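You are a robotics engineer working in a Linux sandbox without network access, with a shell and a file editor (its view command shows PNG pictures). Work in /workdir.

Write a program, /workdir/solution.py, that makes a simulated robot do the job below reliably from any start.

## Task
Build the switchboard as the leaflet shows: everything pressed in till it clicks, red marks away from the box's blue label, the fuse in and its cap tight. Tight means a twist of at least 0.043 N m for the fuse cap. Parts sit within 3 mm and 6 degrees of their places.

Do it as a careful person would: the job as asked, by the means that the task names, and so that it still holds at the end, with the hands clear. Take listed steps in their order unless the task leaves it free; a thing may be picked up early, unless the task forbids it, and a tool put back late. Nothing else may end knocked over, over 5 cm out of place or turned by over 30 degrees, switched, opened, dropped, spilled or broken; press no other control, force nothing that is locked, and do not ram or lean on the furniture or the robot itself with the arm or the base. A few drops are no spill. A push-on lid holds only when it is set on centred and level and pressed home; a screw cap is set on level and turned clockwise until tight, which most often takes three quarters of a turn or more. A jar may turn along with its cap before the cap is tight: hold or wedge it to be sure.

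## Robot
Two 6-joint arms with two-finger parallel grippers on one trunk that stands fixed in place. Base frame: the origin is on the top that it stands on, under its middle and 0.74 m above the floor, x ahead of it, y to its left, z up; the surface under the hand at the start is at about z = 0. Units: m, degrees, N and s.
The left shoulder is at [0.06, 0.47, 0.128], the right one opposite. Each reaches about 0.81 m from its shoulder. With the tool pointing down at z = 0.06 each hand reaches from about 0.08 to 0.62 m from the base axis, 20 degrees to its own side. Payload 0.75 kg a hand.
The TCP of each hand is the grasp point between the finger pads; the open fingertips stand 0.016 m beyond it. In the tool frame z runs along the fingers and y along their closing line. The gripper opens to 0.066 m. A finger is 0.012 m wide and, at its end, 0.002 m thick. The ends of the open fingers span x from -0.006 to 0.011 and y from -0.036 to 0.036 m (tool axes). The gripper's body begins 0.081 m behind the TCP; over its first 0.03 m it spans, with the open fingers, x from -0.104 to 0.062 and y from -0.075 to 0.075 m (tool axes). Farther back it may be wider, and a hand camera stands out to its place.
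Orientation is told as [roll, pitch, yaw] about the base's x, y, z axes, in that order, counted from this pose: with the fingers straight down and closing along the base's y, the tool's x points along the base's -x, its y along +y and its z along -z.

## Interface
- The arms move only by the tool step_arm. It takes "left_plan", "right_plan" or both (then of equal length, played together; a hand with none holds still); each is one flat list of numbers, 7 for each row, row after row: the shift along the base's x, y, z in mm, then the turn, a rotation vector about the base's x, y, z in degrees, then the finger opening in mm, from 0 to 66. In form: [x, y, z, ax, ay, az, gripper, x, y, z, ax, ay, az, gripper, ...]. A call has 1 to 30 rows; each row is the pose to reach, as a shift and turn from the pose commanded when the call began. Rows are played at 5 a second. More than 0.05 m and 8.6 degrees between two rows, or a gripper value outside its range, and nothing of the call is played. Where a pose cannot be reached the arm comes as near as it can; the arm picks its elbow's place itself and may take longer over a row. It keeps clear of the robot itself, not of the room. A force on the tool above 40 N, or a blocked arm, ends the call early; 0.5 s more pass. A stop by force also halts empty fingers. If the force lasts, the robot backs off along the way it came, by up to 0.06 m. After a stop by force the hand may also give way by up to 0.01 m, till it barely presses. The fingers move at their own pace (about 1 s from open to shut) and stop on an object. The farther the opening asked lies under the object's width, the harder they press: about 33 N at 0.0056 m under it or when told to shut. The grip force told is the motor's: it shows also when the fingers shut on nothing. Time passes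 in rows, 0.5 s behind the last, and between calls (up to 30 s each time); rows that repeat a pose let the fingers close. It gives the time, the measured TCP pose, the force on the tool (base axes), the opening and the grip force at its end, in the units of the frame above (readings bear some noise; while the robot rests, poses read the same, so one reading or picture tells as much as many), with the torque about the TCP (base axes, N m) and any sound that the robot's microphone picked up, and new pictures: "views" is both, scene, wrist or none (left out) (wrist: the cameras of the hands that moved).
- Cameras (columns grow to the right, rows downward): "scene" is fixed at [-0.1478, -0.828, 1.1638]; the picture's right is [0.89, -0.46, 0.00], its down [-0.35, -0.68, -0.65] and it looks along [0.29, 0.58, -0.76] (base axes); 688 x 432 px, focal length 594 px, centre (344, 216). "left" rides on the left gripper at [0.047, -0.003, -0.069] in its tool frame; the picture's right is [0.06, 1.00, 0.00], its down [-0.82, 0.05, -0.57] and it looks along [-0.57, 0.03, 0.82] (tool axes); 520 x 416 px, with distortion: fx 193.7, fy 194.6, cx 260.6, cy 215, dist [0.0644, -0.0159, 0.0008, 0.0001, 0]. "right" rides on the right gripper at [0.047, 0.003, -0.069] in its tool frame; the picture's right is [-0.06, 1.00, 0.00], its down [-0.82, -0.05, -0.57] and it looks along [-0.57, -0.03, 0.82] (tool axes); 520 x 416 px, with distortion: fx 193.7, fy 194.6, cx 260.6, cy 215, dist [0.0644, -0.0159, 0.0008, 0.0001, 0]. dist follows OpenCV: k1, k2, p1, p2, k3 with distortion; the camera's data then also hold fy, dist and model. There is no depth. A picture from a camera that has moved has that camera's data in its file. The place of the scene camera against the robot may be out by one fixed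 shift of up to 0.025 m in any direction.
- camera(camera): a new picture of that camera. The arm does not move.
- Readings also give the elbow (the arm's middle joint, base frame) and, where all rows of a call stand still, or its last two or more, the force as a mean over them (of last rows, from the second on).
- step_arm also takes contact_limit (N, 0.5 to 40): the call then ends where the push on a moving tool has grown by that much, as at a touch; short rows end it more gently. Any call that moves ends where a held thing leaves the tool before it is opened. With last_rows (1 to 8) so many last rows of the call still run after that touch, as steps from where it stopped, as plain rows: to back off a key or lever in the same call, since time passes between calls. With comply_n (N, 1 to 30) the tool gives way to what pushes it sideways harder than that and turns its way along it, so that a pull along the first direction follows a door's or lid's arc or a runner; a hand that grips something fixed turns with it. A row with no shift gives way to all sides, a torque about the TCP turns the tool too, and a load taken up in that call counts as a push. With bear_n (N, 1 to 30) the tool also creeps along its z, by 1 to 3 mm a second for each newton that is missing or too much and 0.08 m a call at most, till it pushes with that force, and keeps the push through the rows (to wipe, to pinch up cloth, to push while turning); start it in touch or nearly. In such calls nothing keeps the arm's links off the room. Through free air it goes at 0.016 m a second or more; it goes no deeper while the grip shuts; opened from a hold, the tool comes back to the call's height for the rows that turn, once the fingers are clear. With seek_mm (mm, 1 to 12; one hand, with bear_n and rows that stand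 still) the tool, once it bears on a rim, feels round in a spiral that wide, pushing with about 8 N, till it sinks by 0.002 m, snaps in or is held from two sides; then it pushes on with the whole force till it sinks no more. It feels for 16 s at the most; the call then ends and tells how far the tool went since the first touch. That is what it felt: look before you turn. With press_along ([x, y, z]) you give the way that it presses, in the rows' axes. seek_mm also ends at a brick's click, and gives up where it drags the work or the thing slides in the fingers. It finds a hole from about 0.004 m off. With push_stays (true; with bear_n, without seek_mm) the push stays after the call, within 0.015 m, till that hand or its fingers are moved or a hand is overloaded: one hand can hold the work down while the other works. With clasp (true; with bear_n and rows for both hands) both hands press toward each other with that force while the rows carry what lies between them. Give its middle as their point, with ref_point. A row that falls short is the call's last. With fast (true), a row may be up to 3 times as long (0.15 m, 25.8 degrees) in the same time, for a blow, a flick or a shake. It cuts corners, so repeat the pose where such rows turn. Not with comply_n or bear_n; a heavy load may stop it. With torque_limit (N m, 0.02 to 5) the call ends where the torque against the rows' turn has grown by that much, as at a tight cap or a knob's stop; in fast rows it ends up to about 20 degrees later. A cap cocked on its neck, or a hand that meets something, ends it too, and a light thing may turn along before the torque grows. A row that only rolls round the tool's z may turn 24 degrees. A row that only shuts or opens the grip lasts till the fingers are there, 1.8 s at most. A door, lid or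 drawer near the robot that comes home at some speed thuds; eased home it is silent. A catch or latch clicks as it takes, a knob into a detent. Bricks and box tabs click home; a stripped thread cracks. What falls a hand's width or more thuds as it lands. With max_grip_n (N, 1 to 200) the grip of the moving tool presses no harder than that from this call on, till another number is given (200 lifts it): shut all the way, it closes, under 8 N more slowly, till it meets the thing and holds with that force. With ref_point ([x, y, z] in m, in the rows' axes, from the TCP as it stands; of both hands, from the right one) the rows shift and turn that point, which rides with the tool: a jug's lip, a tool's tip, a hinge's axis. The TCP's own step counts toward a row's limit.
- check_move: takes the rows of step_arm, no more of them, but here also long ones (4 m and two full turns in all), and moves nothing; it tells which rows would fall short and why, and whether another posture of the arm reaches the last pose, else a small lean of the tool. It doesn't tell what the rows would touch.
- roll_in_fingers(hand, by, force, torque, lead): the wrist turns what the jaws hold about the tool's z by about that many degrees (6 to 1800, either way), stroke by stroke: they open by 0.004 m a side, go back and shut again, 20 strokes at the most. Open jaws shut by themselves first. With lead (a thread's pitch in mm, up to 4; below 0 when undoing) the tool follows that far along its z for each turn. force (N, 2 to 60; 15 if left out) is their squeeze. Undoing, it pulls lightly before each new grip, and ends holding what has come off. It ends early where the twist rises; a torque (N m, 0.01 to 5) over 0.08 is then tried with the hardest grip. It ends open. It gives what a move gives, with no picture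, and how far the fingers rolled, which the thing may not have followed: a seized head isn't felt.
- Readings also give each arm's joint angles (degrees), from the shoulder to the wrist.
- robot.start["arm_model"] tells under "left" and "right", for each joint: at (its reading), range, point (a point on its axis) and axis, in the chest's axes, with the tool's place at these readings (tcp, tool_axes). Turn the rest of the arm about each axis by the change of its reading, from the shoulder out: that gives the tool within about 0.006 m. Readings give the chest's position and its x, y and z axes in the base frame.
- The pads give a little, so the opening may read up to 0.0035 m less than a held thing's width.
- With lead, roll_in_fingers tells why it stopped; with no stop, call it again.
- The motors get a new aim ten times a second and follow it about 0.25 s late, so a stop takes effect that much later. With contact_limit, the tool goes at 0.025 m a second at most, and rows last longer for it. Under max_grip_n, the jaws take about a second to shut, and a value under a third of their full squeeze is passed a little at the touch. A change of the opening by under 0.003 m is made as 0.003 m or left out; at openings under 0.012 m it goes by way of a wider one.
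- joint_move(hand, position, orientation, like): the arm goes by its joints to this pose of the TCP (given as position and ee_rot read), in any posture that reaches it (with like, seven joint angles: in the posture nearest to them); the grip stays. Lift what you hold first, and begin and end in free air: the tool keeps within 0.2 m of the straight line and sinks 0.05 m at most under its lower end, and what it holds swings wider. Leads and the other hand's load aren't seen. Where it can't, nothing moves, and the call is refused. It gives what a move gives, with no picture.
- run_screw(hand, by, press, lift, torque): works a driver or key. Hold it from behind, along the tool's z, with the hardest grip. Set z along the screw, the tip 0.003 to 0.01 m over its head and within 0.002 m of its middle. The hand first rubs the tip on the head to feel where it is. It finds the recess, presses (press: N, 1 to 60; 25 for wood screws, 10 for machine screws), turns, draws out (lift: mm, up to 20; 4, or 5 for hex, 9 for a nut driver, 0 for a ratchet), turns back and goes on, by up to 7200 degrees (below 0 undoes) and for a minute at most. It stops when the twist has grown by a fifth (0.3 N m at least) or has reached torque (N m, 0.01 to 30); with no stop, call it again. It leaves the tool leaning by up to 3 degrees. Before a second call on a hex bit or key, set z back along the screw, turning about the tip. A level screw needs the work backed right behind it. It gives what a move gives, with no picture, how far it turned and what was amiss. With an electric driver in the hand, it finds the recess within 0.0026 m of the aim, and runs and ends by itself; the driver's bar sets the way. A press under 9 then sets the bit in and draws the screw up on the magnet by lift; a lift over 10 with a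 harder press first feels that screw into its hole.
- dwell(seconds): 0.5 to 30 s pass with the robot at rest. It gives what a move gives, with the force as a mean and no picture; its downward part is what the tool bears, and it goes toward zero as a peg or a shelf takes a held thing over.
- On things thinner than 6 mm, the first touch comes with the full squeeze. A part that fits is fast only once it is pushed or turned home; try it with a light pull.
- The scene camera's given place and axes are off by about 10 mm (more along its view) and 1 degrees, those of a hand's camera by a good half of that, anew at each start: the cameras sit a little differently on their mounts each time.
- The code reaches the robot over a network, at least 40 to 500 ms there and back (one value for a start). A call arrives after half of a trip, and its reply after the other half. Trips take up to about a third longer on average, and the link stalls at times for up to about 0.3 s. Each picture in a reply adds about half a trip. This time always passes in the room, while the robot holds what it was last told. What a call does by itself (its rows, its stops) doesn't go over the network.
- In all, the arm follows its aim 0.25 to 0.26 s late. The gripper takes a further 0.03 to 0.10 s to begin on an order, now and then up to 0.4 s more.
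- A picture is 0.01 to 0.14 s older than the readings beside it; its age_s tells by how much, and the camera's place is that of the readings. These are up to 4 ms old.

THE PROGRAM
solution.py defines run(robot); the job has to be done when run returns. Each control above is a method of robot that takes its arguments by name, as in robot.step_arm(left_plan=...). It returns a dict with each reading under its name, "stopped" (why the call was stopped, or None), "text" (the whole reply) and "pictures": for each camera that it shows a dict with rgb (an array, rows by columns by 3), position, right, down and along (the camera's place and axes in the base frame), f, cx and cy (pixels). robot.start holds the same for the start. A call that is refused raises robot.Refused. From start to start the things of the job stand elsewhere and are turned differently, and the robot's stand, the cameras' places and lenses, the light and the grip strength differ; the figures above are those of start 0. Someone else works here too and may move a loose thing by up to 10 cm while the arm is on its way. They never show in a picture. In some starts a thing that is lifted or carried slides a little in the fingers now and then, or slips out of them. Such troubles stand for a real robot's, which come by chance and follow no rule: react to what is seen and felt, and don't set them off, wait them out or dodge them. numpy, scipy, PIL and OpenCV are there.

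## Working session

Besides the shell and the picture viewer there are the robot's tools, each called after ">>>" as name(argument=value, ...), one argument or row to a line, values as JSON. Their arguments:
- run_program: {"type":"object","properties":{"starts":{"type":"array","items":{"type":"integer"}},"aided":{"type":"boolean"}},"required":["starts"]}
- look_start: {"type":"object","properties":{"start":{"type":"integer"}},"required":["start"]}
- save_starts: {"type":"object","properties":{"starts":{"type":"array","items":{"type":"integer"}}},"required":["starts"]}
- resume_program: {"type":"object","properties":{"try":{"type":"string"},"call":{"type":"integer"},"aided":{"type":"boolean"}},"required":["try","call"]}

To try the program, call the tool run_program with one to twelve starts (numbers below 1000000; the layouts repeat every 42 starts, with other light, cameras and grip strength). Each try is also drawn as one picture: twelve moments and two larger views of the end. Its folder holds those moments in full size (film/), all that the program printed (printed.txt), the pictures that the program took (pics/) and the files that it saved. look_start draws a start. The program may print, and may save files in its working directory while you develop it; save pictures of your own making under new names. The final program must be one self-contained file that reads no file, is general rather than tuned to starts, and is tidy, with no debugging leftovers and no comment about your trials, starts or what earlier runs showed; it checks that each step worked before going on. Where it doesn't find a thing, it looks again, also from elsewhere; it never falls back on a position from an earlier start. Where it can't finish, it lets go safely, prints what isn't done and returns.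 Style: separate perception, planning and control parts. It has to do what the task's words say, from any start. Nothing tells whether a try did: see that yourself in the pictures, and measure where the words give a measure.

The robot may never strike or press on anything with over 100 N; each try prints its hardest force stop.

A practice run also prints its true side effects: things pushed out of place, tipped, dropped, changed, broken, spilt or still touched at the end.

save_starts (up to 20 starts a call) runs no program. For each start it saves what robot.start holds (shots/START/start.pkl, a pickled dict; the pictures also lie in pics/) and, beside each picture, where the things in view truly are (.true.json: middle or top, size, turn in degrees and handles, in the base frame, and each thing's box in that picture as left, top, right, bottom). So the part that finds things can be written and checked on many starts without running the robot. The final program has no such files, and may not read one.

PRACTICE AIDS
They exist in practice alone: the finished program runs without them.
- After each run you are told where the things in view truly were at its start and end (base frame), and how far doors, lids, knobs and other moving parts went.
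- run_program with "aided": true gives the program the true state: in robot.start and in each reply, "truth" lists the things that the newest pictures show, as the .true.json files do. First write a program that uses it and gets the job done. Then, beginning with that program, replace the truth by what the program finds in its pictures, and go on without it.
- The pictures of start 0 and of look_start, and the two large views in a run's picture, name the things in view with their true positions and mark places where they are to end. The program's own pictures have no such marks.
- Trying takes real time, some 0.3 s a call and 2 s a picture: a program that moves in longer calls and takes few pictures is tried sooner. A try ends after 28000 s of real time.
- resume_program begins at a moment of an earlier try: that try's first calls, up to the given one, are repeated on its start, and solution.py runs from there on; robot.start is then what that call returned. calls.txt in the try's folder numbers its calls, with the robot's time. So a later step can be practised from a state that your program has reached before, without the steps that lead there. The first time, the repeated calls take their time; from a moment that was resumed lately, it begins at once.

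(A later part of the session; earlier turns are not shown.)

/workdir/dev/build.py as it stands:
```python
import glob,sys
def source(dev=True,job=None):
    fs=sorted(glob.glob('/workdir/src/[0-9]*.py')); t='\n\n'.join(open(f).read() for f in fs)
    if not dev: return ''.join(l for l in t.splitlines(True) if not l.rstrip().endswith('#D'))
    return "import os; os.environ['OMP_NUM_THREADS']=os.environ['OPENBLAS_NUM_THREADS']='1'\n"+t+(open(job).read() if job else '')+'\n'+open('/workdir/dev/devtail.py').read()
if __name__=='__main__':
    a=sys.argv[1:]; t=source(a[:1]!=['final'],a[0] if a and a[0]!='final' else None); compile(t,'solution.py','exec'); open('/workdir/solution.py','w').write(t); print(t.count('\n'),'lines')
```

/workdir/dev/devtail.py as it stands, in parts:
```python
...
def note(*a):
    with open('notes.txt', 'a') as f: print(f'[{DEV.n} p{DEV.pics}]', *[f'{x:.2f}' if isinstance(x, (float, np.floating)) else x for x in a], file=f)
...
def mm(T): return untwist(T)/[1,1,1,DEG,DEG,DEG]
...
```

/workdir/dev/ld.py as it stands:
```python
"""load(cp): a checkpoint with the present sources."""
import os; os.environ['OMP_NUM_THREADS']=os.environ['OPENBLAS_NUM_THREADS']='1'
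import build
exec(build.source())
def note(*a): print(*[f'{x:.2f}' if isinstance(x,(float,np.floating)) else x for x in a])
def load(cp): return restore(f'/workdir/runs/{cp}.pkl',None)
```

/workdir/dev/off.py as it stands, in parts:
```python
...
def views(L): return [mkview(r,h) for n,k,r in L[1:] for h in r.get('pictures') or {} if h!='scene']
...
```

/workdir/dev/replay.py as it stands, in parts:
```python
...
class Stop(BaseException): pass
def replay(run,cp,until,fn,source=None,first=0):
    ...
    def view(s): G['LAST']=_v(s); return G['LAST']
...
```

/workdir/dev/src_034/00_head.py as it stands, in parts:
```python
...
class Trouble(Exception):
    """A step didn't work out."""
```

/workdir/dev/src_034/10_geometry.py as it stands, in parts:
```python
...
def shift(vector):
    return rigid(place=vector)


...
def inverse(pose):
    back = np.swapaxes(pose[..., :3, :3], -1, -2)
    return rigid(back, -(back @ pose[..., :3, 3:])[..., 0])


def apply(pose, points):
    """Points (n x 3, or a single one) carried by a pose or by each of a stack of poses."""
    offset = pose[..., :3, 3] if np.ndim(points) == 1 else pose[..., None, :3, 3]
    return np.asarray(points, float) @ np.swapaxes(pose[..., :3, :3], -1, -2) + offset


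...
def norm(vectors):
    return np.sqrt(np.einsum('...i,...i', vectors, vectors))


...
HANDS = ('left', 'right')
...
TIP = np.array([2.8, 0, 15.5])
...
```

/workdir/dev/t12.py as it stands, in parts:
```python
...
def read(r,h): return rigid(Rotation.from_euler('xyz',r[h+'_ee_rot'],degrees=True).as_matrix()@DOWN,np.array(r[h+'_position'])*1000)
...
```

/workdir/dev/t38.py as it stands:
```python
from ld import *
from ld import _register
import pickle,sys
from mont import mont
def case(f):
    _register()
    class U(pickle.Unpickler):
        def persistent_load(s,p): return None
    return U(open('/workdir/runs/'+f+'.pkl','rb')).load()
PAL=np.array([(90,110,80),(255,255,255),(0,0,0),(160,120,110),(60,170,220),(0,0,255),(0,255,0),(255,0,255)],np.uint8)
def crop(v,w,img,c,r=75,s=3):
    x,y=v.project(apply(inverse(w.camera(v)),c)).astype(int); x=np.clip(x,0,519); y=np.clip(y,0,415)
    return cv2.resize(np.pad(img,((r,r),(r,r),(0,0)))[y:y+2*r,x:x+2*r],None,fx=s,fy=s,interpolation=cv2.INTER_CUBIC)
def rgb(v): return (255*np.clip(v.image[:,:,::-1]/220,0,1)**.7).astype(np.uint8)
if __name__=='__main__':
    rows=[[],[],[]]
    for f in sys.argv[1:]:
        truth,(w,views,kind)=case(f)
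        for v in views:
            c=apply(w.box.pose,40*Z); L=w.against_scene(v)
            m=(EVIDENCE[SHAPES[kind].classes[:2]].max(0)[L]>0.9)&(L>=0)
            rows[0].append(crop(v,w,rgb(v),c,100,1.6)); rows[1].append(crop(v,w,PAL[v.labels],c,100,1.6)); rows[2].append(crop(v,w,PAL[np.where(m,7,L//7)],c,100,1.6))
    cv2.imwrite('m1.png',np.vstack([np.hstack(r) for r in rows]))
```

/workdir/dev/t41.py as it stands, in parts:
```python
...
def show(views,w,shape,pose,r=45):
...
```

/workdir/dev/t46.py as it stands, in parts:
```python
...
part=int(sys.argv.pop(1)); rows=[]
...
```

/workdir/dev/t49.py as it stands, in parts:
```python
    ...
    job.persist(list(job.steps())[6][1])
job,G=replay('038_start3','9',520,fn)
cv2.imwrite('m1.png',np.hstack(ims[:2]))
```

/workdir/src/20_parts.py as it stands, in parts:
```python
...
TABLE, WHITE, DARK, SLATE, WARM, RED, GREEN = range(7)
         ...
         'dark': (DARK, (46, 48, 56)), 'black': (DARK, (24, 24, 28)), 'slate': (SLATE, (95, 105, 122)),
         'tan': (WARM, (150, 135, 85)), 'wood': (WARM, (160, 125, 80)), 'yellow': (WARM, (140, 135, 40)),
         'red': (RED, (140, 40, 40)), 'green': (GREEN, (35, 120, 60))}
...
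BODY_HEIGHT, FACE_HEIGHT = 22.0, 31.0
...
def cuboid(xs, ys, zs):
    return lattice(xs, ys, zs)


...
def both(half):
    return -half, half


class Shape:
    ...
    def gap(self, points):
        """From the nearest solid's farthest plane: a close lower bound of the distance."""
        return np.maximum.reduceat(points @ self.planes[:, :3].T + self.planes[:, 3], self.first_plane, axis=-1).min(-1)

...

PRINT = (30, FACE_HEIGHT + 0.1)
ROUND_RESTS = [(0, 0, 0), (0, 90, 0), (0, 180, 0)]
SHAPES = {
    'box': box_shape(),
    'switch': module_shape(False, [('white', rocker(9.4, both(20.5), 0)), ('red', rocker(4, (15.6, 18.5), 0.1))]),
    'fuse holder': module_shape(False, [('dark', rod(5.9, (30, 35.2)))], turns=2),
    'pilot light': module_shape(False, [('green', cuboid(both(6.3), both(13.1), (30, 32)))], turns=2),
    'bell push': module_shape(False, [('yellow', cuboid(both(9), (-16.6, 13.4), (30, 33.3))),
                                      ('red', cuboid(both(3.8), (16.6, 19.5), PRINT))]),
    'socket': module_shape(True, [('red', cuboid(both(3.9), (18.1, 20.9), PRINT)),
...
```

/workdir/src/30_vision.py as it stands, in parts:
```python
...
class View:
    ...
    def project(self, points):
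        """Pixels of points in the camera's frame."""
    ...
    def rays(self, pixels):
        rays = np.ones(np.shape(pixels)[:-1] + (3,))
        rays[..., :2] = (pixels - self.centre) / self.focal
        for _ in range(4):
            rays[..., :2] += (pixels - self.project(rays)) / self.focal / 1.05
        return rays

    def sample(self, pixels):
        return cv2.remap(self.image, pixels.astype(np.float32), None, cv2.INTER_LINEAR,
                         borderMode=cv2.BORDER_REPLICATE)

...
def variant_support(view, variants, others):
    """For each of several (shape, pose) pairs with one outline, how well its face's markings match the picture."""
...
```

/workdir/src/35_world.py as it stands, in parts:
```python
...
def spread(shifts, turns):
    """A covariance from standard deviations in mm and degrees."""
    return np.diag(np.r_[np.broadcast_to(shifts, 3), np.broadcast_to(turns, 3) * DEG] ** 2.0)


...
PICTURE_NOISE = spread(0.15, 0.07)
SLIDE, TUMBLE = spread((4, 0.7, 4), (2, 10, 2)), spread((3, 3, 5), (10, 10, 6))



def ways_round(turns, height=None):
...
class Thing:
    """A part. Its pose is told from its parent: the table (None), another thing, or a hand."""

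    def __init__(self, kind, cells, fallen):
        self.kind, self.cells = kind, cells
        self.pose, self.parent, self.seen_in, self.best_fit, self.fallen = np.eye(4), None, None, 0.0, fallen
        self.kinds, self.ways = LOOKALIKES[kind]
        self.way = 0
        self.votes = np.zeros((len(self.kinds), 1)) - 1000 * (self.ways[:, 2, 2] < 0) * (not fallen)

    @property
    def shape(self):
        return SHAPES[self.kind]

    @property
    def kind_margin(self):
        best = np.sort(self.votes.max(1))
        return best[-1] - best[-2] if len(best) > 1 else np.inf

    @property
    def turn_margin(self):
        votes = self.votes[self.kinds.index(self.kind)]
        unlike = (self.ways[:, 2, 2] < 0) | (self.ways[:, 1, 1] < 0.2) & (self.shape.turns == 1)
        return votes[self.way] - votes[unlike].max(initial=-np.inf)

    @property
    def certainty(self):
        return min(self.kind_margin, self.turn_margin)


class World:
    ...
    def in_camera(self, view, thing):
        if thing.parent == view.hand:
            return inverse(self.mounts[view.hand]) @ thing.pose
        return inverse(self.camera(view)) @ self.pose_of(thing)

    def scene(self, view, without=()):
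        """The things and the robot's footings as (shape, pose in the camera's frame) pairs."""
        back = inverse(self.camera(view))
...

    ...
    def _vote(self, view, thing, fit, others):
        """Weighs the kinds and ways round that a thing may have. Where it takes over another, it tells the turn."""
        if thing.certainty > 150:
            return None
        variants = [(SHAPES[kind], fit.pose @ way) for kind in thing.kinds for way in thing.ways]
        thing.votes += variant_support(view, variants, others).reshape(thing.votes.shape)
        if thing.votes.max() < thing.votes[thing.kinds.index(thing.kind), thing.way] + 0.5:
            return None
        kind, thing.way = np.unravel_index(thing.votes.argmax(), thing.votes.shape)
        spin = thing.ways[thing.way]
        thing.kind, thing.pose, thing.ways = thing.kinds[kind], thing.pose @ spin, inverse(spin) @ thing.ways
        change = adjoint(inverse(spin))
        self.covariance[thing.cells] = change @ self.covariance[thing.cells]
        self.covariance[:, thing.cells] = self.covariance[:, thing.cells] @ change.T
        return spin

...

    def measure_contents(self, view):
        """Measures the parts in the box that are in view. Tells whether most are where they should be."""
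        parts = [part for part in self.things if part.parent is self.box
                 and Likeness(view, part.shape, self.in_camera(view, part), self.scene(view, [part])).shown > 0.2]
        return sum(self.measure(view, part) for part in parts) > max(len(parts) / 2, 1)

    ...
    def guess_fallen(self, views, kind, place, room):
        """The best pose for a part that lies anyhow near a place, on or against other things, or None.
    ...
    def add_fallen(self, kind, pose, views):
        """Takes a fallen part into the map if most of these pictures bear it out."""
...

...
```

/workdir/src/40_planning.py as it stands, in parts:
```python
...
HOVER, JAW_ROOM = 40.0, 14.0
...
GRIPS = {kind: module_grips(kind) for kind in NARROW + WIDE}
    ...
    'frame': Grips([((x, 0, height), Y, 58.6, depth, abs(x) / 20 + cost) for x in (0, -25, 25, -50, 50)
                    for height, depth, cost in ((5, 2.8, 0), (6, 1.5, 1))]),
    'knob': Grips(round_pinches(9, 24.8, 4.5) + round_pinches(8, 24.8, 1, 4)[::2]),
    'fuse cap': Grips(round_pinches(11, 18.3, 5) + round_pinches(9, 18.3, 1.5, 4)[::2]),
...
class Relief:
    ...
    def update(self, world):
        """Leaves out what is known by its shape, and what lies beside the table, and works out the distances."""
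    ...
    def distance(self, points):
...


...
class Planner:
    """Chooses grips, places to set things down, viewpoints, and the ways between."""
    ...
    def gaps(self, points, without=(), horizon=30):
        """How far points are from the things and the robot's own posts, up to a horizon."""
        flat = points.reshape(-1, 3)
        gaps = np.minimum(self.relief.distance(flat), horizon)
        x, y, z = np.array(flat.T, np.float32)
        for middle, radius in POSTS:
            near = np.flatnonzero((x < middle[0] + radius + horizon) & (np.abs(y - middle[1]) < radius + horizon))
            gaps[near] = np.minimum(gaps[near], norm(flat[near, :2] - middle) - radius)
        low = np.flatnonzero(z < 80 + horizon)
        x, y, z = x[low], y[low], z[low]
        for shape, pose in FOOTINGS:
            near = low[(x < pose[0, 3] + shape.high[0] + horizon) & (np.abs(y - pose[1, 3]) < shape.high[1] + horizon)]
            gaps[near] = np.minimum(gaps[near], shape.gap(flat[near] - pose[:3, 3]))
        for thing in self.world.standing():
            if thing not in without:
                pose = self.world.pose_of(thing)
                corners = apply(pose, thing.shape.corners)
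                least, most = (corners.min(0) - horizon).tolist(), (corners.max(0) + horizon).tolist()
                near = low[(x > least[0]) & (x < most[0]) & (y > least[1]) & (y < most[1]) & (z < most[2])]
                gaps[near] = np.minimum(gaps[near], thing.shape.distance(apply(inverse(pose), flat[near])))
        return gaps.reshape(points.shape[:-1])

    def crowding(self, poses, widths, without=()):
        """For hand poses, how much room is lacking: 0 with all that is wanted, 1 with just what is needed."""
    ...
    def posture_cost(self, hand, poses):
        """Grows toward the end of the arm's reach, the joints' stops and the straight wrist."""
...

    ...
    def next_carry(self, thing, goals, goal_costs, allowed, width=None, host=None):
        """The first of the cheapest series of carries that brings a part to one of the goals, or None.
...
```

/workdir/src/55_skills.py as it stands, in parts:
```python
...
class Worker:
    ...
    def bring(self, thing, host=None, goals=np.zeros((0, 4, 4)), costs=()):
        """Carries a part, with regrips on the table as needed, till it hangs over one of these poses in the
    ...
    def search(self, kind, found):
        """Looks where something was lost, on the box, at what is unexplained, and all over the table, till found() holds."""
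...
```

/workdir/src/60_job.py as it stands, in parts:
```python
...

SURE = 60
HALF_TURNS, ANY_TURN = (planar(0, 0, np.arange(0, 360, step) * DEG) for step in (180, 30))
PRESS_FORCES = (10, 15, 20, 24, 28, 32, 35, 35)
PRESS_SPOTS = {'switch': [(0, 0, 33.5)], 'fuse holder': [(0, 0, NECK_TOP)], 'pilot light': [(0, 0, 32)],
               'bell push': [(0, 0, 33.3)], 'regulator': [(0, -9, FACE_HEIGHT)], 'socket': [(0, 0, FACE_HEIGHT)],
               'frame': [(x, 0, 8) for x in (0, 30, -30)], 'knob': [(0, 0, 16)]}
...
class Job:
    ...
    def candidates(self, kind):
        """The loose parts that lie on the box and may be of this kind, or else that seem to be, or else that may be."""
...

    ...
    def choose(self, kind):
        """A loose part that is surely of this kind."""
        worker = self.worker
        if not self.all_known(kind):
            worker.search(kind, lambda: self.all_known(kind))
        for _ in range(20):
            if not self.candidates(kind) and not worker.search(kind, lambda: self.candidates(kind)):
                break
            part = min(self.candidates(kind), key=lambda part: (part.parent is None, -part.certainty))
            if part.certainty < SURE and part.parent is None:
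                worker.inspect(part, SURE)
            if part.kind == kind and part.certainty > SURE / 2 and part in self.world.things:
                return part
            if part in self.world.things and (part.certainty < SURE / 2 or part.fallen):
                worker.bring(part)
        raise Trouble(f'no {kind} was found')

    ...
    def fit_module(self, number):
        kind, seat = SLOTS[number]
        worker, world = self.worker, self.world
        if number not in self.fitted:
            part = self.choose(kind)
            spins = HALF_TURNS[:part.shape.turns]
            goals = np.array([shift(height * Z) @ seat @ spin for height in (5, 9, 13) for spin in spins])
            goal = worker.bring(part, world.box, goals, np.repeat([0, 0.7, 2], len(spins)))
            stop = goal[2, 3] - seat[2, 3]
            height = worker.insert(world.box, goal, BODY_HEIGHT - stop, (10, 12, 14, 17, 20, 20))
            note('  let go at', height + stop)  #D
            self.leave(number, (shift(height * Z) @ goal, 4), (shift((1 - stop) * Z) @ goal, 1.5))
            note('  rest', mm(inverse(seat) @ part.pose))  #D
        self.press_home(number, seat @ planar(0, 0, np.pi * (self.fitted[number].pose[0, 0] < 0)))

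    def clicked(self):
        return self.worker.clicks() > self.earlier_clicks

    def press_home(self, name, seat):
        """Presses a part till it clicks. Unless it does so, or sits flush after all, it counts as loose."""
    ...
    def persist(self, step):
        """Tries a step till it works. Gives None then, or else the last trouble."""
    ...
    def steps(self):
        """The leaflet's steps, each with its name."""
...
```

```bash
cd /workdir/dev; cat > t50.py <<'E'
from replay import *
import numpy as np
ims=[]
def fn(job,G):
    _vs=G['variant_support']
    def vs(view,variants,others):
        r=_vs(view,variants,others)
        if G['DEV'].n==503 and len(variants)==8:
            pixels,size,step=G['window'](view,*variants[0],4); rays=view.rays(pixels)
            drawn=[G['render']([v],rays) for v in variants]
            row=[view.image[pixels[:,1],pixels[:,0]].reshape(*size,3)]+[d[3].reshape(*size,3) for d in drawn]
            ims.append(cv2.resize(np.hstack(row).clip(0,255).astype(np.uint8)[:,:,::-1],None,fx=2.2,fy=2.2,interpolation=cv2.INTER_NEAREST)); print(r.round(),size,step)
            im=row[0]; print(im[size[0]//2,::3].round().tolist())
        return r
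    G['variant_support']=vs; G['_state']['done'].update(range(99))
    job.worker.troubles=G['Trouble'],
    job.persist(list(job.steps())[6][1])
job,G=replay('038_start3','9',504,fn)
cv2.imwrite('m1.png',ims[-1])
E
python t50.py
```

```text
[-2803. -2829. -2623. -2623. -3776. -3776. -3337. -2810.] (64, 98) 1
[[75.0, 93.0, 93.0], [70.0, 89.0, 88.0], [34.0, 45.0, 45.0], [12.0, 18.0, 18.0], [15.0, 21.0, 20.0], [15.0, 21.0, 21.0], [15.0, 22.0, 21.0], [15.0, 21.0, 21.0], [12.0, 18.0, 19.0], [7.0, 12.0, 14.0], [93.0, 103.0, 102.0], [97.0, 108.0, 107.0], [98.0, 108.0, 108.0], [96.0, 106.0, 107.0], [83.0, 93.0, 92.0], [77.0, 82.0, 76.0], [74.0, 76.0, 68.0], [25.0, 27.0, 12.0], [102.0, 95.0, 50.0], [102.0, 95.0, 48.0], [97.0, 92.0, 46.0], [91.0, 88.0, 53.0], [31.0, 36.0, 33.0], [40.0, 46.0, 45.0], [32.0, 39.0, 38.0], [34.0, 40.0, 34.0], [86.0, 83.0, 45.0], [82.0, 79.0, 38.0], [65.0, 56.0, 41.0], [81.0, 86.0, 82.0], [96.0, 116.0, 115.0], [92.0, 115.0, 112.0], [92.0, 114.0, 110.0]]
[-6217. -6192. -5634. -5634.  -444.  -444. -9905. -9914.] (75, 101) 1
[[82.0, 106.0, 103.0], [83.0, 105.0, 102.0], [75.0, 87.0, 85.0], [80.0, 88.0, 87.0], [78.0, 87.0, 85.0], [76.0, 86.0, 83.0], [75.0, 85.0, 82.0], [69.0, 80.0, 76.0], [32.0, 60.0, 43.0], [14.0, 58.0, 28.0], [14.0, 59.0, 28.0], [15.0, 59.0, 28.0], [14.0, 58.0, 27.0], [12.0, 57.0, 26.0], [14.0, 58.0, 27.0], [14.0, 59.0, 28.0], [14.0, 58.0, 28.0], [15.0, 59.0, 28.0], [15.0, 59.0, 28.0], [15.0, 58.0, 27.0], [14.0, 58.0, 26.0], [16.0, 60.0, 29.0], [15.0, 58.0, 27.0], [16.0, 60.0, 29.0], [16.0, 59.0, 29.0], [16.0, 56.0, 28.0], [70.0, 81.0, 75.0], [74.0, 82.0, 79.0], [78.0, 85.0, 82.0], [80.0, 87.0, 86.0], [81.0, 88.0, 86.0], [81.0, 88.0, 86.0], [77.0, 94.0, 92.0], [77.0, 99.0, 96.0]]
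```

View /workdir/dev/m1.png

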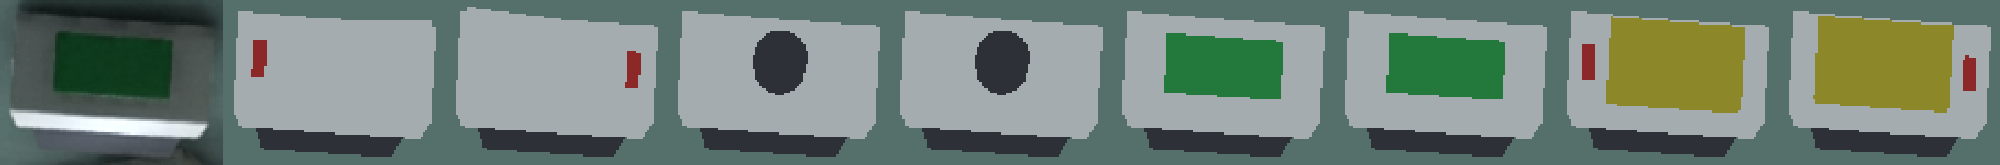

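```bash
cd /workdir/dev; cat > t51.py <<'E'
# rectified faces of the bell push from runs
from replay import *
import numpy as np,glob,re
ims=[];cols=[]
for run in sys.argv[1:]:
    notes=open(f'/workdir/runs/{run}/notes.txt').read()
    m=re.search(r'CHECKPOINT 6 call (\d+)',notes)
    if not m: continue
    def fn(job,G):
        _m=G['World'].measure
        def meas(s,view,thing,*a,**k):
            r=_m(s,view,thing,*a,**k)
            if r and thing.kind=='bell push':
                M=s.in_camera(view,thing); c=G['apply'](M,np.array([0,0,33.3]))
                if -M[:3,2]@c/np.linalg.norm(c)>0.55 and np.linalg.norm(c)<170:
                    P=G['lattice'](np.arange(22,-22.1,-.2),np.arange(-11,11.1,.2),[33.3])[:,[1,0,2]].reshape(221,111,3)
                    im=view.sample(view.project(G['apply'](M,P))); ims.append(im)
            return r
        G['World'].measure=meas
        if '_state' in G: G['_state']['done'].update(range(99))
        job.worker.troubles=G['Trouble'],
        job.persist(list(job.steps())[8][1])
    n=len(ims)
    try: replay(run,'7',int(m.group(1)),fn)
    except Exception as e: print(run,repr(e))
    ims[n:]=ims[n:][:1]+ims[n:][1:][-2:]
for im in ims:
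    w=np.median(im[205:215,20:90].reshape(-1,3),0); y=np.median(im[165:185,25:85].reshape(-1,3),0); b=np.median(im[110:130,48:62].reshape(-1,3),0)
    print(w.round(),y.round(),b.round(),(np.exp(np.log(y+15)-np.log(w+15).mean())*186-15).round())
cv2.imwrite('m1.png',cv2.resize((255*np.clip(np.hstack(ims[:16])[:,:,::-1]/220,0,1)**.7).astype(np.uint8),None,fx=1.15,fy=1.15))
E
ls ../runs | grep "^03[34]"; timeout 500 python t51.py $(ls ../runs | grep "^034")
```

```text
033_start117
033_start122
033_start124
033_start138
033_start88
033_start98
034_start140
034_start149
034_start164
034_start166
034_start175
034_start201
[210. 219. 223.] [221. 201.  64.] [20. 23. 27.] [174. 158.  48.]
[191. 202. 208.] [187. 173.  57.] [10. 12. 15.] [160. 148.  47.]
[187. 197. 201.] [197. 180.  50.] [15. 17. 21.] [173. 159.  42.]
[197. 206. 208.] [209. 190.  45.] [16. 17. 21.] [175. 159.  36.]
[161. 171. 173.] [176. 161.  39.] [15. 17. 21.] [178. 163.  39.]
[135. 145. 146.] [170. 157.  39.] [13. 14. 18.] [204. 189.  49.]
[199. 209. 211.] [209. 190.  45.] [15. 18. 22.] [173. 157.  35.]
[154. 161. 163.] [144. 132.  39.] [13. 16. 20.] [154. 142.  42.]
[172. 181. 187.] [173. 158.  47.] [17. 20. 25.] [165. 150.  44.]
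[203. 212. 214.] [215. 195.  51.] [13. 14. 19.] [175. 159.  40.]
[176. 184. 185.] [143. 130.  42.] [ 9. 11. 14.] [134. 123.  39.]
[184. 192. 193.] [191. 175.  53.] [15. 17. 21.] [173. 158.  46.]
[104. 113. 112.] [132. 125.  36.] [20. 29. 27.] [205. 194.  62.]
[156. 170. 174.] [165. 153.  49.] [ 8. 10. 13.] [169. 157.  51.]
[169. 181. 184.] [196. 179.  52.] [19. 21. 25.] [188. 172.  50.]
[142. 154. 152.] [145. 137.  39.] [19. 28. 27.] [166. 157.  46.]
[171. 183. 187.] [192. 178.  72.] [25. 28. 33.] [182. 169.  68.]
[132. 142. 143.] [159. 147.  36.] [14. 16. 21.] [195. 181.  46.]
```

View /workdir/dev/m1.png

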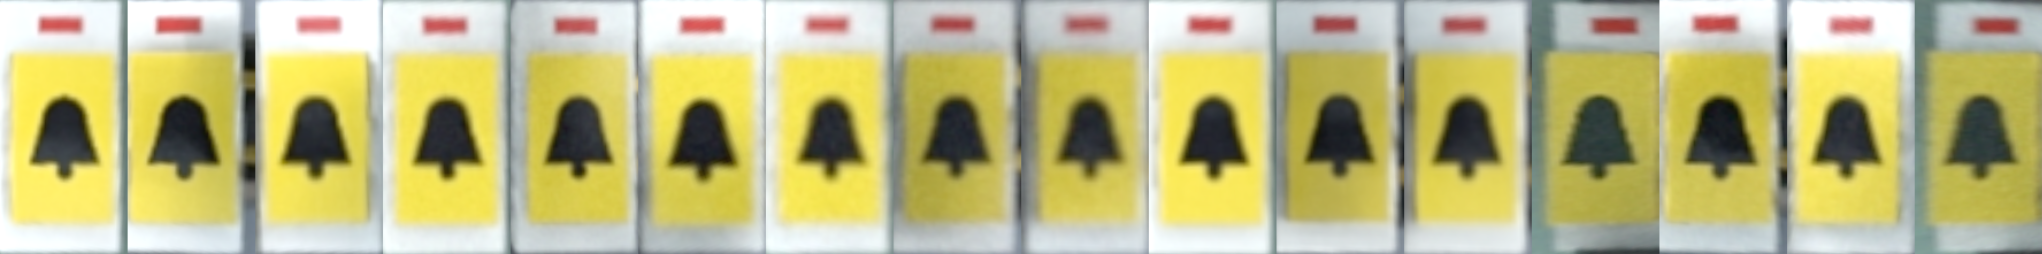

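```bash
cd /workdir; dev/e <<'E'
sub(P,"'yellow': (WARM, (140, 135, 40))","'yellow': (WARM, (165, 153, 54))")
sub(P,"""                                      ('red', cuboid(both(3.8), (16.6, 19.5), PRINT))]),""","""                                      ('black', np.concatenate([cuboid(both(half), [y], (33, 33.4)) for half, y in BELL])),
                                      ('red', cuboid(both(3.8), (16.6, 19.5), PRINT))]),""")
sub(P,"PRINT = (30, FACE_HEIGHT + 0.1)\n","PRINT = (30, FACE_HEIGHT + 0.1)\nBELL = ((5.8, -6.4), (3, 3.5), (1.2, 5.4))\n")
sub(W,"""        if thing.certainty > 150:
            return None
        variants = [(SHAPES[kind], fit.pose @ way) for kind in thing.kinds for way in thing.ways]
        thing.votes += variant_support(view, variants, others).reshape(thing.votes.shape)
""","""        if thing.certainty > 3 * MOST_VOTES:
            return None
        thing.votes += thing.ballot(view, fit.pose, others)
""")
sub(W,"""    @property
    def certainty(self):
        return min(self.kind_margin, self.turn_margin)
""","""    @property
    def certainty(self):
        return min(self.kind_margin, self.turn_margin)

    def forget_votes(self):
        self.votes = np.zeros((len(self.kinds), 1)) - 1000 * (self.ways[:, 2, 2] < 0) * (not self.fallen)

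    def ballot(self, view, seen, others):
        \"\"\"How far each kind and way round falls behind the best in one picture, where the thing is seen so.\"\"\"
        support = variant_support(view, [(SHAPES[kind], seen @ way) for kind in self.kinds for way in self.ways], others)
        support -= support.max()
        return MOST_VOTES * np.tanh(support / MOST_VOTES).reshape(self.votes.shape)
""")
sub(W,"""        self.way = 0
        self.votes = np.zeros((len(self.kinds), 1)) - 1000 * (self.ways[:, 2, 2] < 0) * (not fallen)
""","""        self.way = 0
        self.forget_votes()
""")
sub(W,"spread((3, 3, 5), (10, 10, 6))\n\n\n","spread((3, 3, 5), (10, 10, 6))\nSURE, MOST_VOTES = 60, 150\n\n")
sub(J,"SURE = 60\n","")
sub(W,"""    def measure_contents(self, view):""","""    def face_is_right(self, part):
        \"\"\"Whether the last picture of a part in the box bears out its kind and the side of its mark.\"\"\"
        view = part.seen_in
        votes = part.ballot(view, self.in_camera(view, part), self.scene(view, [part]))
        note('  face', part.kind, votes.round().tolist(), part.way)  #D
        return votes[part.kinds.index(part.kind), part.way] > -SURE

    def measure_contents(self, view):""")
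sub(J,"""            note('  rest', mm(inverse(seat) @ part.pose))  #D
""","""            note('  rest', mm(inverse(seat) @ part.pose))  #D
            if not world.face_is_right(part):
                del self.fitted[number]
                part.forget_votes()
                worker.bring(part)
                raise Trouble(f'what was taken for the {kind} has another face')
""")
sub(J,"""        for _ in range(20):
            if not self.candidates(kind) and""","""        if not self.candidates(kind):
            for thing in self.world.things:
                if kind in thing.kinds and thing.parent is None:
                    thing.forget_votes()
        for _ in range(20):
            if not self.candidates(kind) and""")
E
python dev/build.py; cd dev; python t13.py 038_start3 038_start5 034_start140 2>&1 | cut -c1-900
```

```text
2610 lines
038_start3 True t 12.6 8.1 n 18
    box 3mm -0d q1.00 k999; socket 1mm 0d q1.00 k205; regula 2mm -0d q1.00 k186; socket 1mm -0d q1.00 k355; frame 2mm -0d q1.00 k999; block 2mm -0d q1.00 k999; fuse!=switch 235mm 11d q0.00 k999; knob 2mm 2d q1.00 k999; fuse c 2mm -8d q1.00 k999; fuse h!=bell push 4mm -0d q1.00 k0; switch 4mm 0d q1.00 k38; fuse h 4mm -0d q0.99 k324; pilot  3mm -0d q1.00 k103; switch 4mm 0d q1.00 k231; block!=frame 158mm -23d q0.50 k999; fuse!=switch 235mm 11d q0.00 k999; frame 5mm 0d q1.00 k999; fuse h!=switch 5mm -0d q0.81 k0
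038_start5 True t 13.2 7.3 n 16
    box 4mm 0d q1.00 k999; socket 3mm 0d q1.00 k223; block!=fuse 3mm 0d q1.00 k999; fuse!=pilot light 124mm -3d q0.00 k999; socket 3mm -0d q1.00 k329; regula 3mm -0d q1.00 k637; pilot  3mm 0d q0.96 k180; knob 4mm -2d q0.99 k999; frame 4mm -0d q1.00 k999; fuse c 3mm 14d q1.00 k999; switch 3mm 0d q0.96 k55; switch 4mm -0d q0.90 k39; fuse h 3mm 0d q0.95 k0; switch 3mm -0d q0.99 k252; bell p 4mm -0d q0.87 k216; frame 4mm -0d q1.00 k999
034_start140 True t 15.8 9.1 n 16
    box 2mm -0d q0.99 k999; regula 1mm 0d q0.98 k216; fuse c 1mm 2d q1.00 k999; fuse h 2mm 0d q1.00 k4; frame 1mm -0d q1.00 k999; block 1mm 0d q1.00 k999; fuse!=fuse holder 130mm -8d q0.00 k999; socket 2mm 0d q1.00 k496; knob 2mm -4d q1.00 k999; bell p 2mm 0d q0.99 k192; pilot  3mm -0d q0.97 k420; switch 3mm 0d q0.93 k43; socket 3mm -0d q1.00 k524; switch 4mm -0d q1.00 k416; switch 2mm -1d q1.00 k2; frame 3mm 0d q1.00 k999
```

```bash
cd /workdir; dev/e <<'E'
sub(J,"key=lambda part: (part.parent is None, -part.certainty))","key=lambda part: (\n                part.parent is None, -part.certainty, -(part.parent or part).best_fit))")
E
grep -n "DROP\|TROUBLE\|FALLEN\|CHECKPOINT" runs/038_start16/notes.txt | cut -c1-150 | tail -32 | head -14; ls runs/038_start16/*.pkl | tr '\n' ' '; cat dev/t46.py; cat dev/t44.py | head -30
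```

```text
141:[352 p83] CHECKPOINT 10 call 352
178:[459 p103] CHECKPOINT 9 call 459
216:[560 p123] CHECKPOINT 8 call 560
256:[658 p142] CHECKPOINT 7 call 658
263:[672 p145] DROP bell push [164. 176.  51.] in box [-123. -141.   51.]
264:[675 p145] TROUBLE the bell push slipped out of the fingers
303:[779 p166] CHECKPOINT 6 call 779
321:[821 p175] CHECKPOINT 5 call 821
341:[856 p182] CHECKPOINT 4 call 856
348:[867 p185] DROP frame [283.  70. 136.] in box [-17. -22. 136.]
349:[870 p185] TROUBLE the frame slipped out of the fingers
351:[880 p188]   FALLEN? frame 3 1.82 0.98 middle [281.53  74.48  51.15] tilt 8.88
352:[898 p192]   FALLEN? frame 7 1.80 0.98 middle [281.39  73.32  50.65] tilt 10.92
353:[898 p192] TROUBLE no way was found to move the frame
runs/038_start16/cp_10.pkl runs/038_start16/cp_11.pkl runs/038_start16/cp_12.pkl runs/038_start16/cp_13.pkl runs/038_start16/cp_14.pkl runs/038_start16/cp_4.pkl runs/038_start16/cp_5.pkl runs/038_start16/cp_6.pkl runs/038_start16/cp_7.pkl runs/038_start16/cp_8.pkl runs/038_start16/cp_9.pkl runs/038_start16/fallen_1001.pkl runs/038_start16/fallen_1016.pkl runs/038_start16/fallen_1028.pkl runs/038_start16/fallen_1044.pkl runs/038_start16/fallen_1057.pkl runs/038_start16/fallen_1073.pkl runs/038_start16/fallen_880.pkl runs/038_start16/fallen_898.pkl runs/038_start16/fallen_911.pkl runs/038_start16/fallen_927.pkl runs/038_start16/fallen_940.pkl runs/038_start16/fallen_958.pkl runs/038_start16/fallen_972.pkl runs/038_start16/fallen_988.pkl runs/038_start16/log.pkl from t44 import *
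import ld
part=int(sys.argv.pop(1)); rows=[]
N=[]
ld.note=lambda *a: N.append(a)
for i,(short,w,views,kind,place,new) in enumerate(cases(sys.argv[1:])):
    if i%2!=part: continue
    for t in w.things:
        t.kinds,t.ways=LOOKALIKES[t.kind]; t.way=0; t.votes=np.zeros((len(t.kinds),len(t.ways)))-500; t.votes[t.kinds.index(t.kind),0]=0
    room=lambda p:60-w.box.shape.distance(apply(inverse(w.box.pose),p)); t0=time.time()
    p3=w.guess_fallen(views[:3],kind,place,room); a=[round(float(x),2) for x in N[-1][3:5]]+[round(norm(N[-1][6]-new[1]))]
    pose=w.guess_fallen(views,kind,new[1],room); worth,edge=N[-1][3:5]; t1=time.time()-t0; views=views[::-1]
    if pose is None: print(short,kind,a,N[-1]); continue
    t=w.add(kind,pose,spread(1.5,100/SHAPES[kind].radius),fallen=True); N.clear()
    ok=[w.track(v,t) for v in views]
    P=Planner(w); P.relief.heights[:]=0; P.relief.distances[:]=100
    t0=time.time(); c=P.next_carry(t,[],[],lambda *a:True)
    print(f'{short:11s}{kind:12s}{new[2]:4d} | {a} {worth:.2f} {edge:.2f} {t1:.0f}s',''.join('x-'[not o] for o in ok),sum(n[0]=='   SLID' for n in N),f'{norm(apply(pose,t.shape.middle)-new[1]):.1f} -> {norm(apply(t.pose,t.shape.middle)-new[1]):.1f}mm {np.degrees(np.arccos(t.pose[2,2])):.0f} {t.kind} {t.certainty:.0f} best {t.best_fit:.2f}',c and (round(float(c.cost),1),float(c.width)),f'{time.time()-t0:.1f}s',flush=True)
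    rows.append(cv2.resize(show(views[:4],w,t.shape,t.pose,100 if kind=='frame' else 60),(640,160),interpolation=cv2.INTER_AREA))
rows+=[0*rows[0]]*(len(rows)%2); h=len(rows)//2
cv2.imwrite(f'm{1+(part or 0)}.png',np.hstack([np.vstack(rows[:h]),np.vstack(rows[h:])]))
from t41 import *
import glob
ld.fallen_case=lambda *a:0
def cases(names=None):
    for f in sorted(glob.glob('/workdir/runs/037_*/fallen*.pkl')+glob.glob('/workdir/runs/038_*/fallen*.pkl')):
        f=f[len('/workdir/runs/'):-4]; short=f[:3]+f[9:].replace('/fallen','')
        if names and short not in names: continue
        truth,(w,views,k)=case(f)
        if len(k)<3: continue
        kind,place,new=k
        if not names and (new[1][2]<25 or norm(new[1][:2]-place[:2])>130): continue
        yield short,w,views,kind,place,new
SKIP='0375_546 0378_361'
if __name__=='__main__':
  rows=[]; part=None
  if sys.argv[1:2] in (['0'],['1']): part=int(sys.argv.pop(1))
  for i,(short,w,views,kind,place,new) in enumerate(cases(sys.argv[1:])):
    if part is not None and i%2!=part: continue
    shape=SHAPES[kind]; t0=time.time(); G=w.gaps_about(place); rng=np.random.default_rng(0)
    bd=[Backdrop(v,w.camera(v),w.scene(v)) for v in views]
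    m=rng.uniform((-130,-130,0),(130,130,95),(400000,3))+place*(1,1,0); m=m[(G(m)>0)&(G(m)<min(1.5*shape.radius,40))]
    m=m[w.box.shape.distance(apply(inverse(w.box.pose),m))<30]
    out=[]
    for b,mid in ((bd[:3],m),(bd,m),(bd,m[norm(m-new[1])<0.8*shape.radius])):
        pose,worth=fit_to_backdrops(b,shape,mid,G,rng)
        out.append(f'{worth:5.2f} {norm(apply(pose,shape.middle)-new[1]):4.0f}mm {np.degrees(np.arccos(pose[2,2])):4.0f}')
        if b is bd and mid is m: rows.append(cv2.resize(show(views[3:],w,shape,pose,100 if kind=='frame' else 60),(640,160),interpolation=cv2.INTER_AREA))
    print(f'{short:11s}{kind:12s}{new[2]:4d} |',' | '.join(out),f'{time.time()-t0:.0f}s',flush=True)
  rows+=[0*rows[0]]*(len(rows)%2); h=len(rows)//2
  cv2.imwrite(f'm{1+(part or 0)}.png',np.hstack([np.vstack(rows[:h]),np.vstack(rows[h:])]))
```

```bash
cd /workdir/dev; cat t41.py | head -20; cat > t52.py <<'E'
from t41 import *
ld.fallen_case=lambda *a:0
truth,(w,views,(kind,place))=case('038_start16/fallen_898')
room=lambda p:60-w.box.shape.distance(apply(inverse(w.box.pose),p))
pose=w.guess_fallen(views,kind,place,room); w.add_fallen(kind,pose,views[::-1]); t=w.things[-1]
print(t.kind,mm(inverse(w.box.pose)@t.pose))
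cv2.imwrite('m1.png',show(views[-4:],w,t.shape,t.pose,130))
P=Planner(w); P.relief.heights[:]=0; P.relief.distances[:]=100
g=GRIPS['frame']; poses=t.pose@g.poses
lean=np.degrees(np.arccos(-poses[:,2,2])); ok=lean<56
cr=P.crowding(poses[ok],g.widths[ok],[t]); pc=np.array([P.posture_cost(h,shift(HOVER*Z)@poses[ok]) for h in HANDS])
for i in np.argsort(cr)[:12]: print(apply(g.poses[ok][i],TIP).round(1),lean[ok][i].round(),cr[i].round(2),pc[:,i])
print(P.next_carry(t,[],[],lambda *a:True))
pickle.dump((t.pose,),open('/tmp/fr.pkl','wb'))
E
python t52.py
```

```text
from t38 import *
import ld,time
def show(views,w,shape,pose,r=45):
    row=[]
    for v in (views*2)[:4]:
        c=apply(pose,shape.middle); s=160/r
        img=crop(v,w,rgb(v),c,r,s); x0=np.clip(v.project(apply(inverse(w.camera(v)),c)).astype(int),0,(519,415))
        M=inverse(w.camera(v))@pose; vis=((shape.sides*(inverse(M)[:3,3]-shape.points)[:,None]).sum(-1)>0).any(1)
        for p in v.project(apply(M,shape.points[vis])): cv2.circle(img,tuple(int(x) for x in np.clip(((p-x0+r+.5)*s-.5)*8,-9e4,9e4)),7,(255,0,255),-1,cv2.LINE_AA,3)
        row.append(cv2.resize(img,(300,300)))
    return np.hstack(row)
if __name__=='__main__':
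  rows=[]
  for f in sys.argv[1:]:
    truth,(w,views,kind)=case(f)
    b=[t for t in truth if 'box' in t['name']][0]
    t=[t for t in truth if 'switch m' in t['name'] and t['tilt']>90][0]
    c=(np.array(t['centre'])-b['centre'])*1000+apply(w.box.pose,20*Z)
    rng=np.random.default_rng(0)
    bd=[Backdrop(v,w.camera(v),w.scene(v)) for v in views]
  FALLEN? frame 7 1.75 0.98 middle [281.06  73.    50.82] tilt 9.24
frame [ -20.37  -23.68   47.89    3.37  -16.04 -176.32]
[48.8  0.   5.1] 55.0 1.27 [ 0. inf]
[48.8  0.   5.1] 55.0 1.28 [ 0. inf]
[48.9  0.   4.9] 48.0 1.35 [ 0. inf]
[48.9  0.   4.9] 48.0 1.36 [ 0. inf]
[49.1  0.   4.8] 41.0 1.56 [ 0. inf]
[49.1  0.   4.8] 41.0 1.57 [ 0. inf]
[22.8  0.   3.3] 55.0 1.65 [ 0. inf]
[-50.    0.    4.5] 11.0 1.69 [0.  2.1]
[-50.    0.    4.5] 11.0 1.69 [0.   0.95]
[-49.8   0.    4.5] 12.0 1.76 [0.   0.03]
[-49.8   0.    4.5] 12.0 1.76 [0. 0.]
[47.8  0.   3.3] 55.0 1.77 [ 0. inf]
None
```

View /workdir/dev/m1.png

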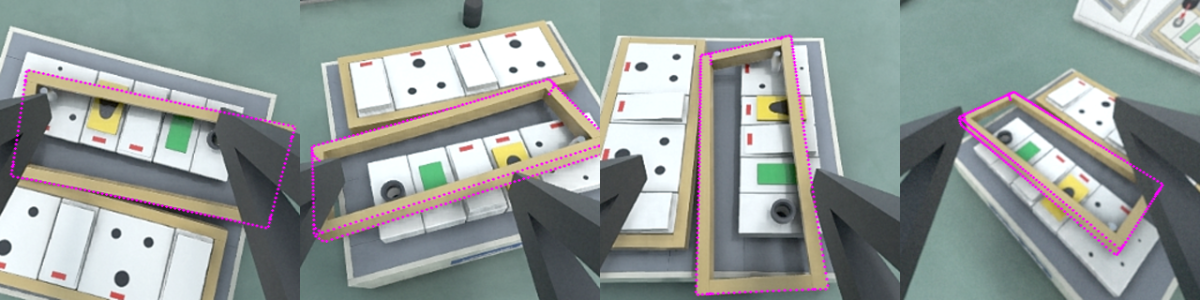

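```bash
cd /workdir; dev/e <<'E'
sub(L,"""                gaps[near] = np.minimum(gaps[near], thing.shape.distance(apply(inverse(pose), flat[near])))
""","""                local = apply(inverse(pose), flat[near])
                distance = thing.shape.distance(local)
                if thing.parent is not None:
                    distance[distance < 4] = np.maximum(distance[distance < 4], thing.shape.gap(local[distance < 4]).clip(max=4))
                gaps[near] = np.minimum(gaps[near], distance)
""")
sub(L,"""                    for height, depth, cost in ((5, 2.8, 0), (6, 1.5, 1))]),""","""                    for height, depth, cost in ((5, 2.8, 0), (6, 1.5, 1))]
                   + [((x, y, 6), Y, 6.4, 1.5, 10) for x in (0, -40, 40) for y in both(26.1)]),""")
E
cd dev; python t52.py; cat t15.py | head -30
```

```text
  FALLEN? frame 7 1.75 0.98 middle [281.06  73.    50.82] tilt 9.24
frame [ -20.37  -23.68   47.89    3.37  -16.04 -176.32]
[-0.2 26.1  4.5] 14.0 0.0 [ 0. inf]
[ 0.  26.1  4.5] 11.0 0.0 [ 0. inf]
[-0.2 26.1  4.5] 14.0 0.0 [ 0. inf]
[ 0.  26.1  4.5] 11.0 0.0 [ 0. inf]
[-0.4 26.1  4.6] 20.0 0.12 [ 0. inf]
[-0.4 26.1  4.6] 20.0 0.12 [ 0. inf]
[ 0.2 26.1  4.5] 12.0 0.16 [ 0. inf]
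[ 0.2 26.1  4.5] 12.0 0.17 [0.   2.14]
[-39.6  26.1   4.6] 17.0 0.19 [0. 0.]
[-39.8  26.1   4.5] 12.0 0.19 [0. 0.]
[-40.2  26.1   4.5] 14.0 0.19 [ 0. inf]
[-40.4  26.1   4.6] 20.0 0.19 [ 0. inf]
  plan frame 16.06 [('l', 0, 10, 0.1), ('l', 3, 0, 0.0)] 3 2
<solmod.Carry object at 0x7f52824f4590>
exec(open('/workdir/dev/t14.py').read().split("if __name__")[0])
LAY=pickle.load(open('/workdir/dev/layouts.pkl','rb')); rng=np.random.default_rng(0)
for k in (map(int,sys.argv[1:]) if sys.argv[1:] else range(42)):
    w=World(); P=Planner(w)
    for t in [t for t in LAY[k] if t['name'] in NAME]:
        kind=NAME[t['name']]; c=np.array(t['centre'])*1000; sh=SHAPES[kind]
        T=planar(c[0],c[1],t['yaw']*DEG)@(sh.rests[rng.integers(1,3)] if t['tilt']>60 else np.eye(4))
        if kind=='fuse': T=T@FUSE_IN_BLOCK
        th=w.add(kind,T)
        if kind=='box': w.box=th
    out=[]; note=lambda *a:out.append(a); simulate(w,P)
    print(k,len(out),[(a[1],round(a[2]),a[3][0][2:],a[3][-1][2:]) for a in out if a[3][0][3]>5 or a[3][-1][3]>7],flush=True)
```

```bash
cd /workdir; grep -n "DROP\|TROUBLE\|FALLEN\|adopt\|SLID\|inspect\|take \|grip \|plan " runs/038_start8/notes.txt | cut -c1-170 | awk -F'[[ ]' '$2>1000' | sed -n '/DROP fuse cap/,$p' | head -40; ls runs/038_start8/fallen*
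```

```text
runs/038_start8/fallen_1017.pkl
runs/038_start8/fallen_1059.pkl
runs/038_start8/fallen_1078.pkl
runs/038_start8/fallen_1089.pkl
runs/038_start8/fallen_1108.pkl
runs/038_start8/fallen_1213.pkl
runs/038_start8/fallen_1219.pkl
runs/038_start8/fallen_1230.pkl
runs/038_start8/fallen_1244.pkl
runs/038_start8/fallen_1257.pkl
runs/038_start8/fallen_1266.pkl
runs/038_start8/fallen_1278.pkl
runs/038_start8/fallen_1289.pkl
runs/038_start8/fallen_1367.pkl
runs/038_start8/fallen_1385.pkl
runs/038_start8/fallen_1396.pkl
runs/038_start8/fallen_1415.pkl
runs/038_start8/fallen_1525.pkl
runs/038_start8/fallen_1538.pkl
runs/038_start8/fallen_1544.pkl
runs/038_start8/fallen_1559.pkl
runs/038_start8/fallen_1568.pkl
runs/038_start8/fallen_1584.pkl
runs/038_start8/fallen_1604.pkl
runs/038_start8/fallen_1615.pkl
runs/038_start8/fallen_1623.pkl
runs/038_start8/fallen_1699.pkl
runs/038_start8/fallen_1718.pkl
runs/038_start8/fallen_1729.pkl
runs/038_start8/fallen_1748.pkl
runs/038_start8/fallen_1866.pkl
runs/038_start8/fallen_1872.pkl
runs/038_start8/fallen_1886.pkl
runs/038_start8/fallen_1892.pkl
runs/038_start8/fallen_1907.pkl
runs/038_start8/fallen_1919.pkl
runs/038_start8/fallen_1930.pkl
runs/038_start8/fallen_1937.pkl
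runs/038_start8/fallen_1950.pkl
runs/038_start8/fallen_2027.pkl
runs/038_start8/fallen_2046.pkl
runs/038_start8/fallen_871.pkl
runs/038_start8/fallen_881.pkl
runs/038_start8/fallen_891.pkl
runs/038_start8/fallen_909.pkl
runs/038_start8/fallen_998.pkl
```

```bash
cd /workdir; grep "DROP\|TROUBLE\|FALLEN\|adopt\|SLID\|inspect\|take \|grip \|plan " runs/038_start8/notes.txt | cut -c1-150 | sed -n '/DROP fuse cap/,$p' | head -24; cd dev; cat > t53.py <<'E'
from t41 import *
ld.fallen_case=lambda *a:0
rows=[]
for n in sys.argv[1:]:
    truth,(w,views,(kind,place))=case('038_start8/fallen_'+n)
    print([(t['name'],np.round(np.array(t['centre'])*1000),t['tilt']) for t in truth if 'cap' in t['name'] or 'holder' in t['name']])
    room=lambda p:60-w.box.shape.distance(apply(inverse(w.box.pose),p))
    pose=w.guess_fallen(views,kind,place,room)
    if pose is not None: rows.append(show(views[-4:],w,SHAPES[kind],pose,40))
cv2.imwrite('m1.png',np.vstack(rows))
E
python t53.py 998 1017 1059 1078
```

```text
[981 p214] DROP fuse cap [ 306. -129.  100.] in box [-56. -39. 100.]
[984 p214] TROUBLE the fuse cap slipped out of the fingers
[998 p217]   FALLEN? fuse cap 3 0.78 0.57 middle [ 307.22 -128.83   61.81] tilt 85.34
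[1017 p221]   FALLEN? fuse cap 7 0.73 0.55 middle [ 305.69 -128.81   61.41] tilt 88.45
[1019 p221]   plan fuse cap 14.18 [('l', 0, 54, 1.5), ('l', 2, 37, 0.7), ('r', 2, 0, 0.0), ('r', 1, 0, 0.0)] 9 4
[1024 p222]   take fuse cap 16 False [ 0.07 -0.01 -0.01  0.   -0.01 -0.  ]
[1024 p222] TROUBLE the fuse cap is not clearly seen
[1026 p223]   inspect fuse cap inf 173.64
[1031 p223]   plan fuse cap 14.94 [('l', 0, 54, 1.5), ('l', 2, 37, 1.4), ('r', 2, 0, 0.0), ('r', 1, 0, 0.0)] 10 10
[1034 p224]   take fuse cap 16 False [-0.09  0.05  0.01 -0.01  0.03  0.  ]
[1034 p224] TROUBLE the fuse cap is not clearly seen
[1043 p224]   plan fuse cap 22.72 [('l', 0, 49, 9.1), ('l', 2, 45, 1.6), ('r', 2, 0, 0.0), ('r', 1, 0, 0.0)] 42 20
[1046 p225]   take fuse cap 16 False [ 0.02 -0.01  0.01  0.    0.03  0.  ]
[1046 p225] TROUBLE the fuse cap is not clearly seen
[1059 p228]   FALLEN? fuse cap 3 0.77 0.99 middle [ 307.06 -128.74   61.63] tilt 8.70
[1078 p232]   FALLEN? fuse cap 7 0.74 0.56 middle [ 306.12 -128.71   61.5 ] tilt 87.17
[1089 p235]   FALLEN? fuse cap 7 0.68 0.53 middle [ 306.5  -128.37   62.25] tilt 92.08
[1108 p239]   FALLEN? fuse cap 7 0.77 0.51 middle [ 305.61 -128.24   61.41] tilt 91.93
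[1213 p276]   FALLEN? fuse cap 7 0.05 0.25 middle [ 532.61 -258.11   13.77] tilt 45.96
[1219 p279]   FALLEN? fuse cap 5 0.02 0.15 middle [235.88 382.95  13.06] tilt 36.21
[1230 p282]   FALLEN? fuse cap 7 -0.05 0.11 middle [ 399.73 -182.22   14.15] tilt 118.91
[1244 p285]   FALLEN? fuse cap 6 0.16 0.25 middle [ 166.41 -502.69   21.81] tilt 125.55
[1257 p288]   FALLEN? fuse cap 7 0.01 0.00 middle [267.19 -78.3   12.09] tilt 92.47
[1266 p291]   FALLEN? fuse cap 7 0.00 0.15 middle [329.48 331.05  10.47] tilt 162.76
[('fuse holder module', array([ 305., -132.,   36.]), 0), ('fuse cap', array([ 305., -132.,   62.]), 0)]
  FALLEN? fuse cap 3 0.68 0.61 middle [ 305.94 -129.     61.68] tilt 85.95
[('fuse holder module', array([ 305., -132.,   36.]), 0), ('fuse cap', array([ 305., -132.,   62.]), 0)]
  FALLEN? fuse cap 7 0.71 0.57 middle [ 307.05 -128.84   61.48] tilt 88.24
[('fuse holder module', array([ 305., -132.,   36.]), 0), ('fuse cap', array([ 305., -132.,   62.]), 0)]
  FALLEN? fuse cap 3 0.75 0.60 middle [ 305.73 -128.74   61.81] tilt 84.83
[('fuse holder module', array([ 305., -132.,   36.]), 0), ('fuse cap', array([ 305., -132.,   62.]), 0)]
  FALLEN? fuse cap 7 0.73 0.52 middle [ 305.7  -128.79   61.98] tilt 90.60
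```

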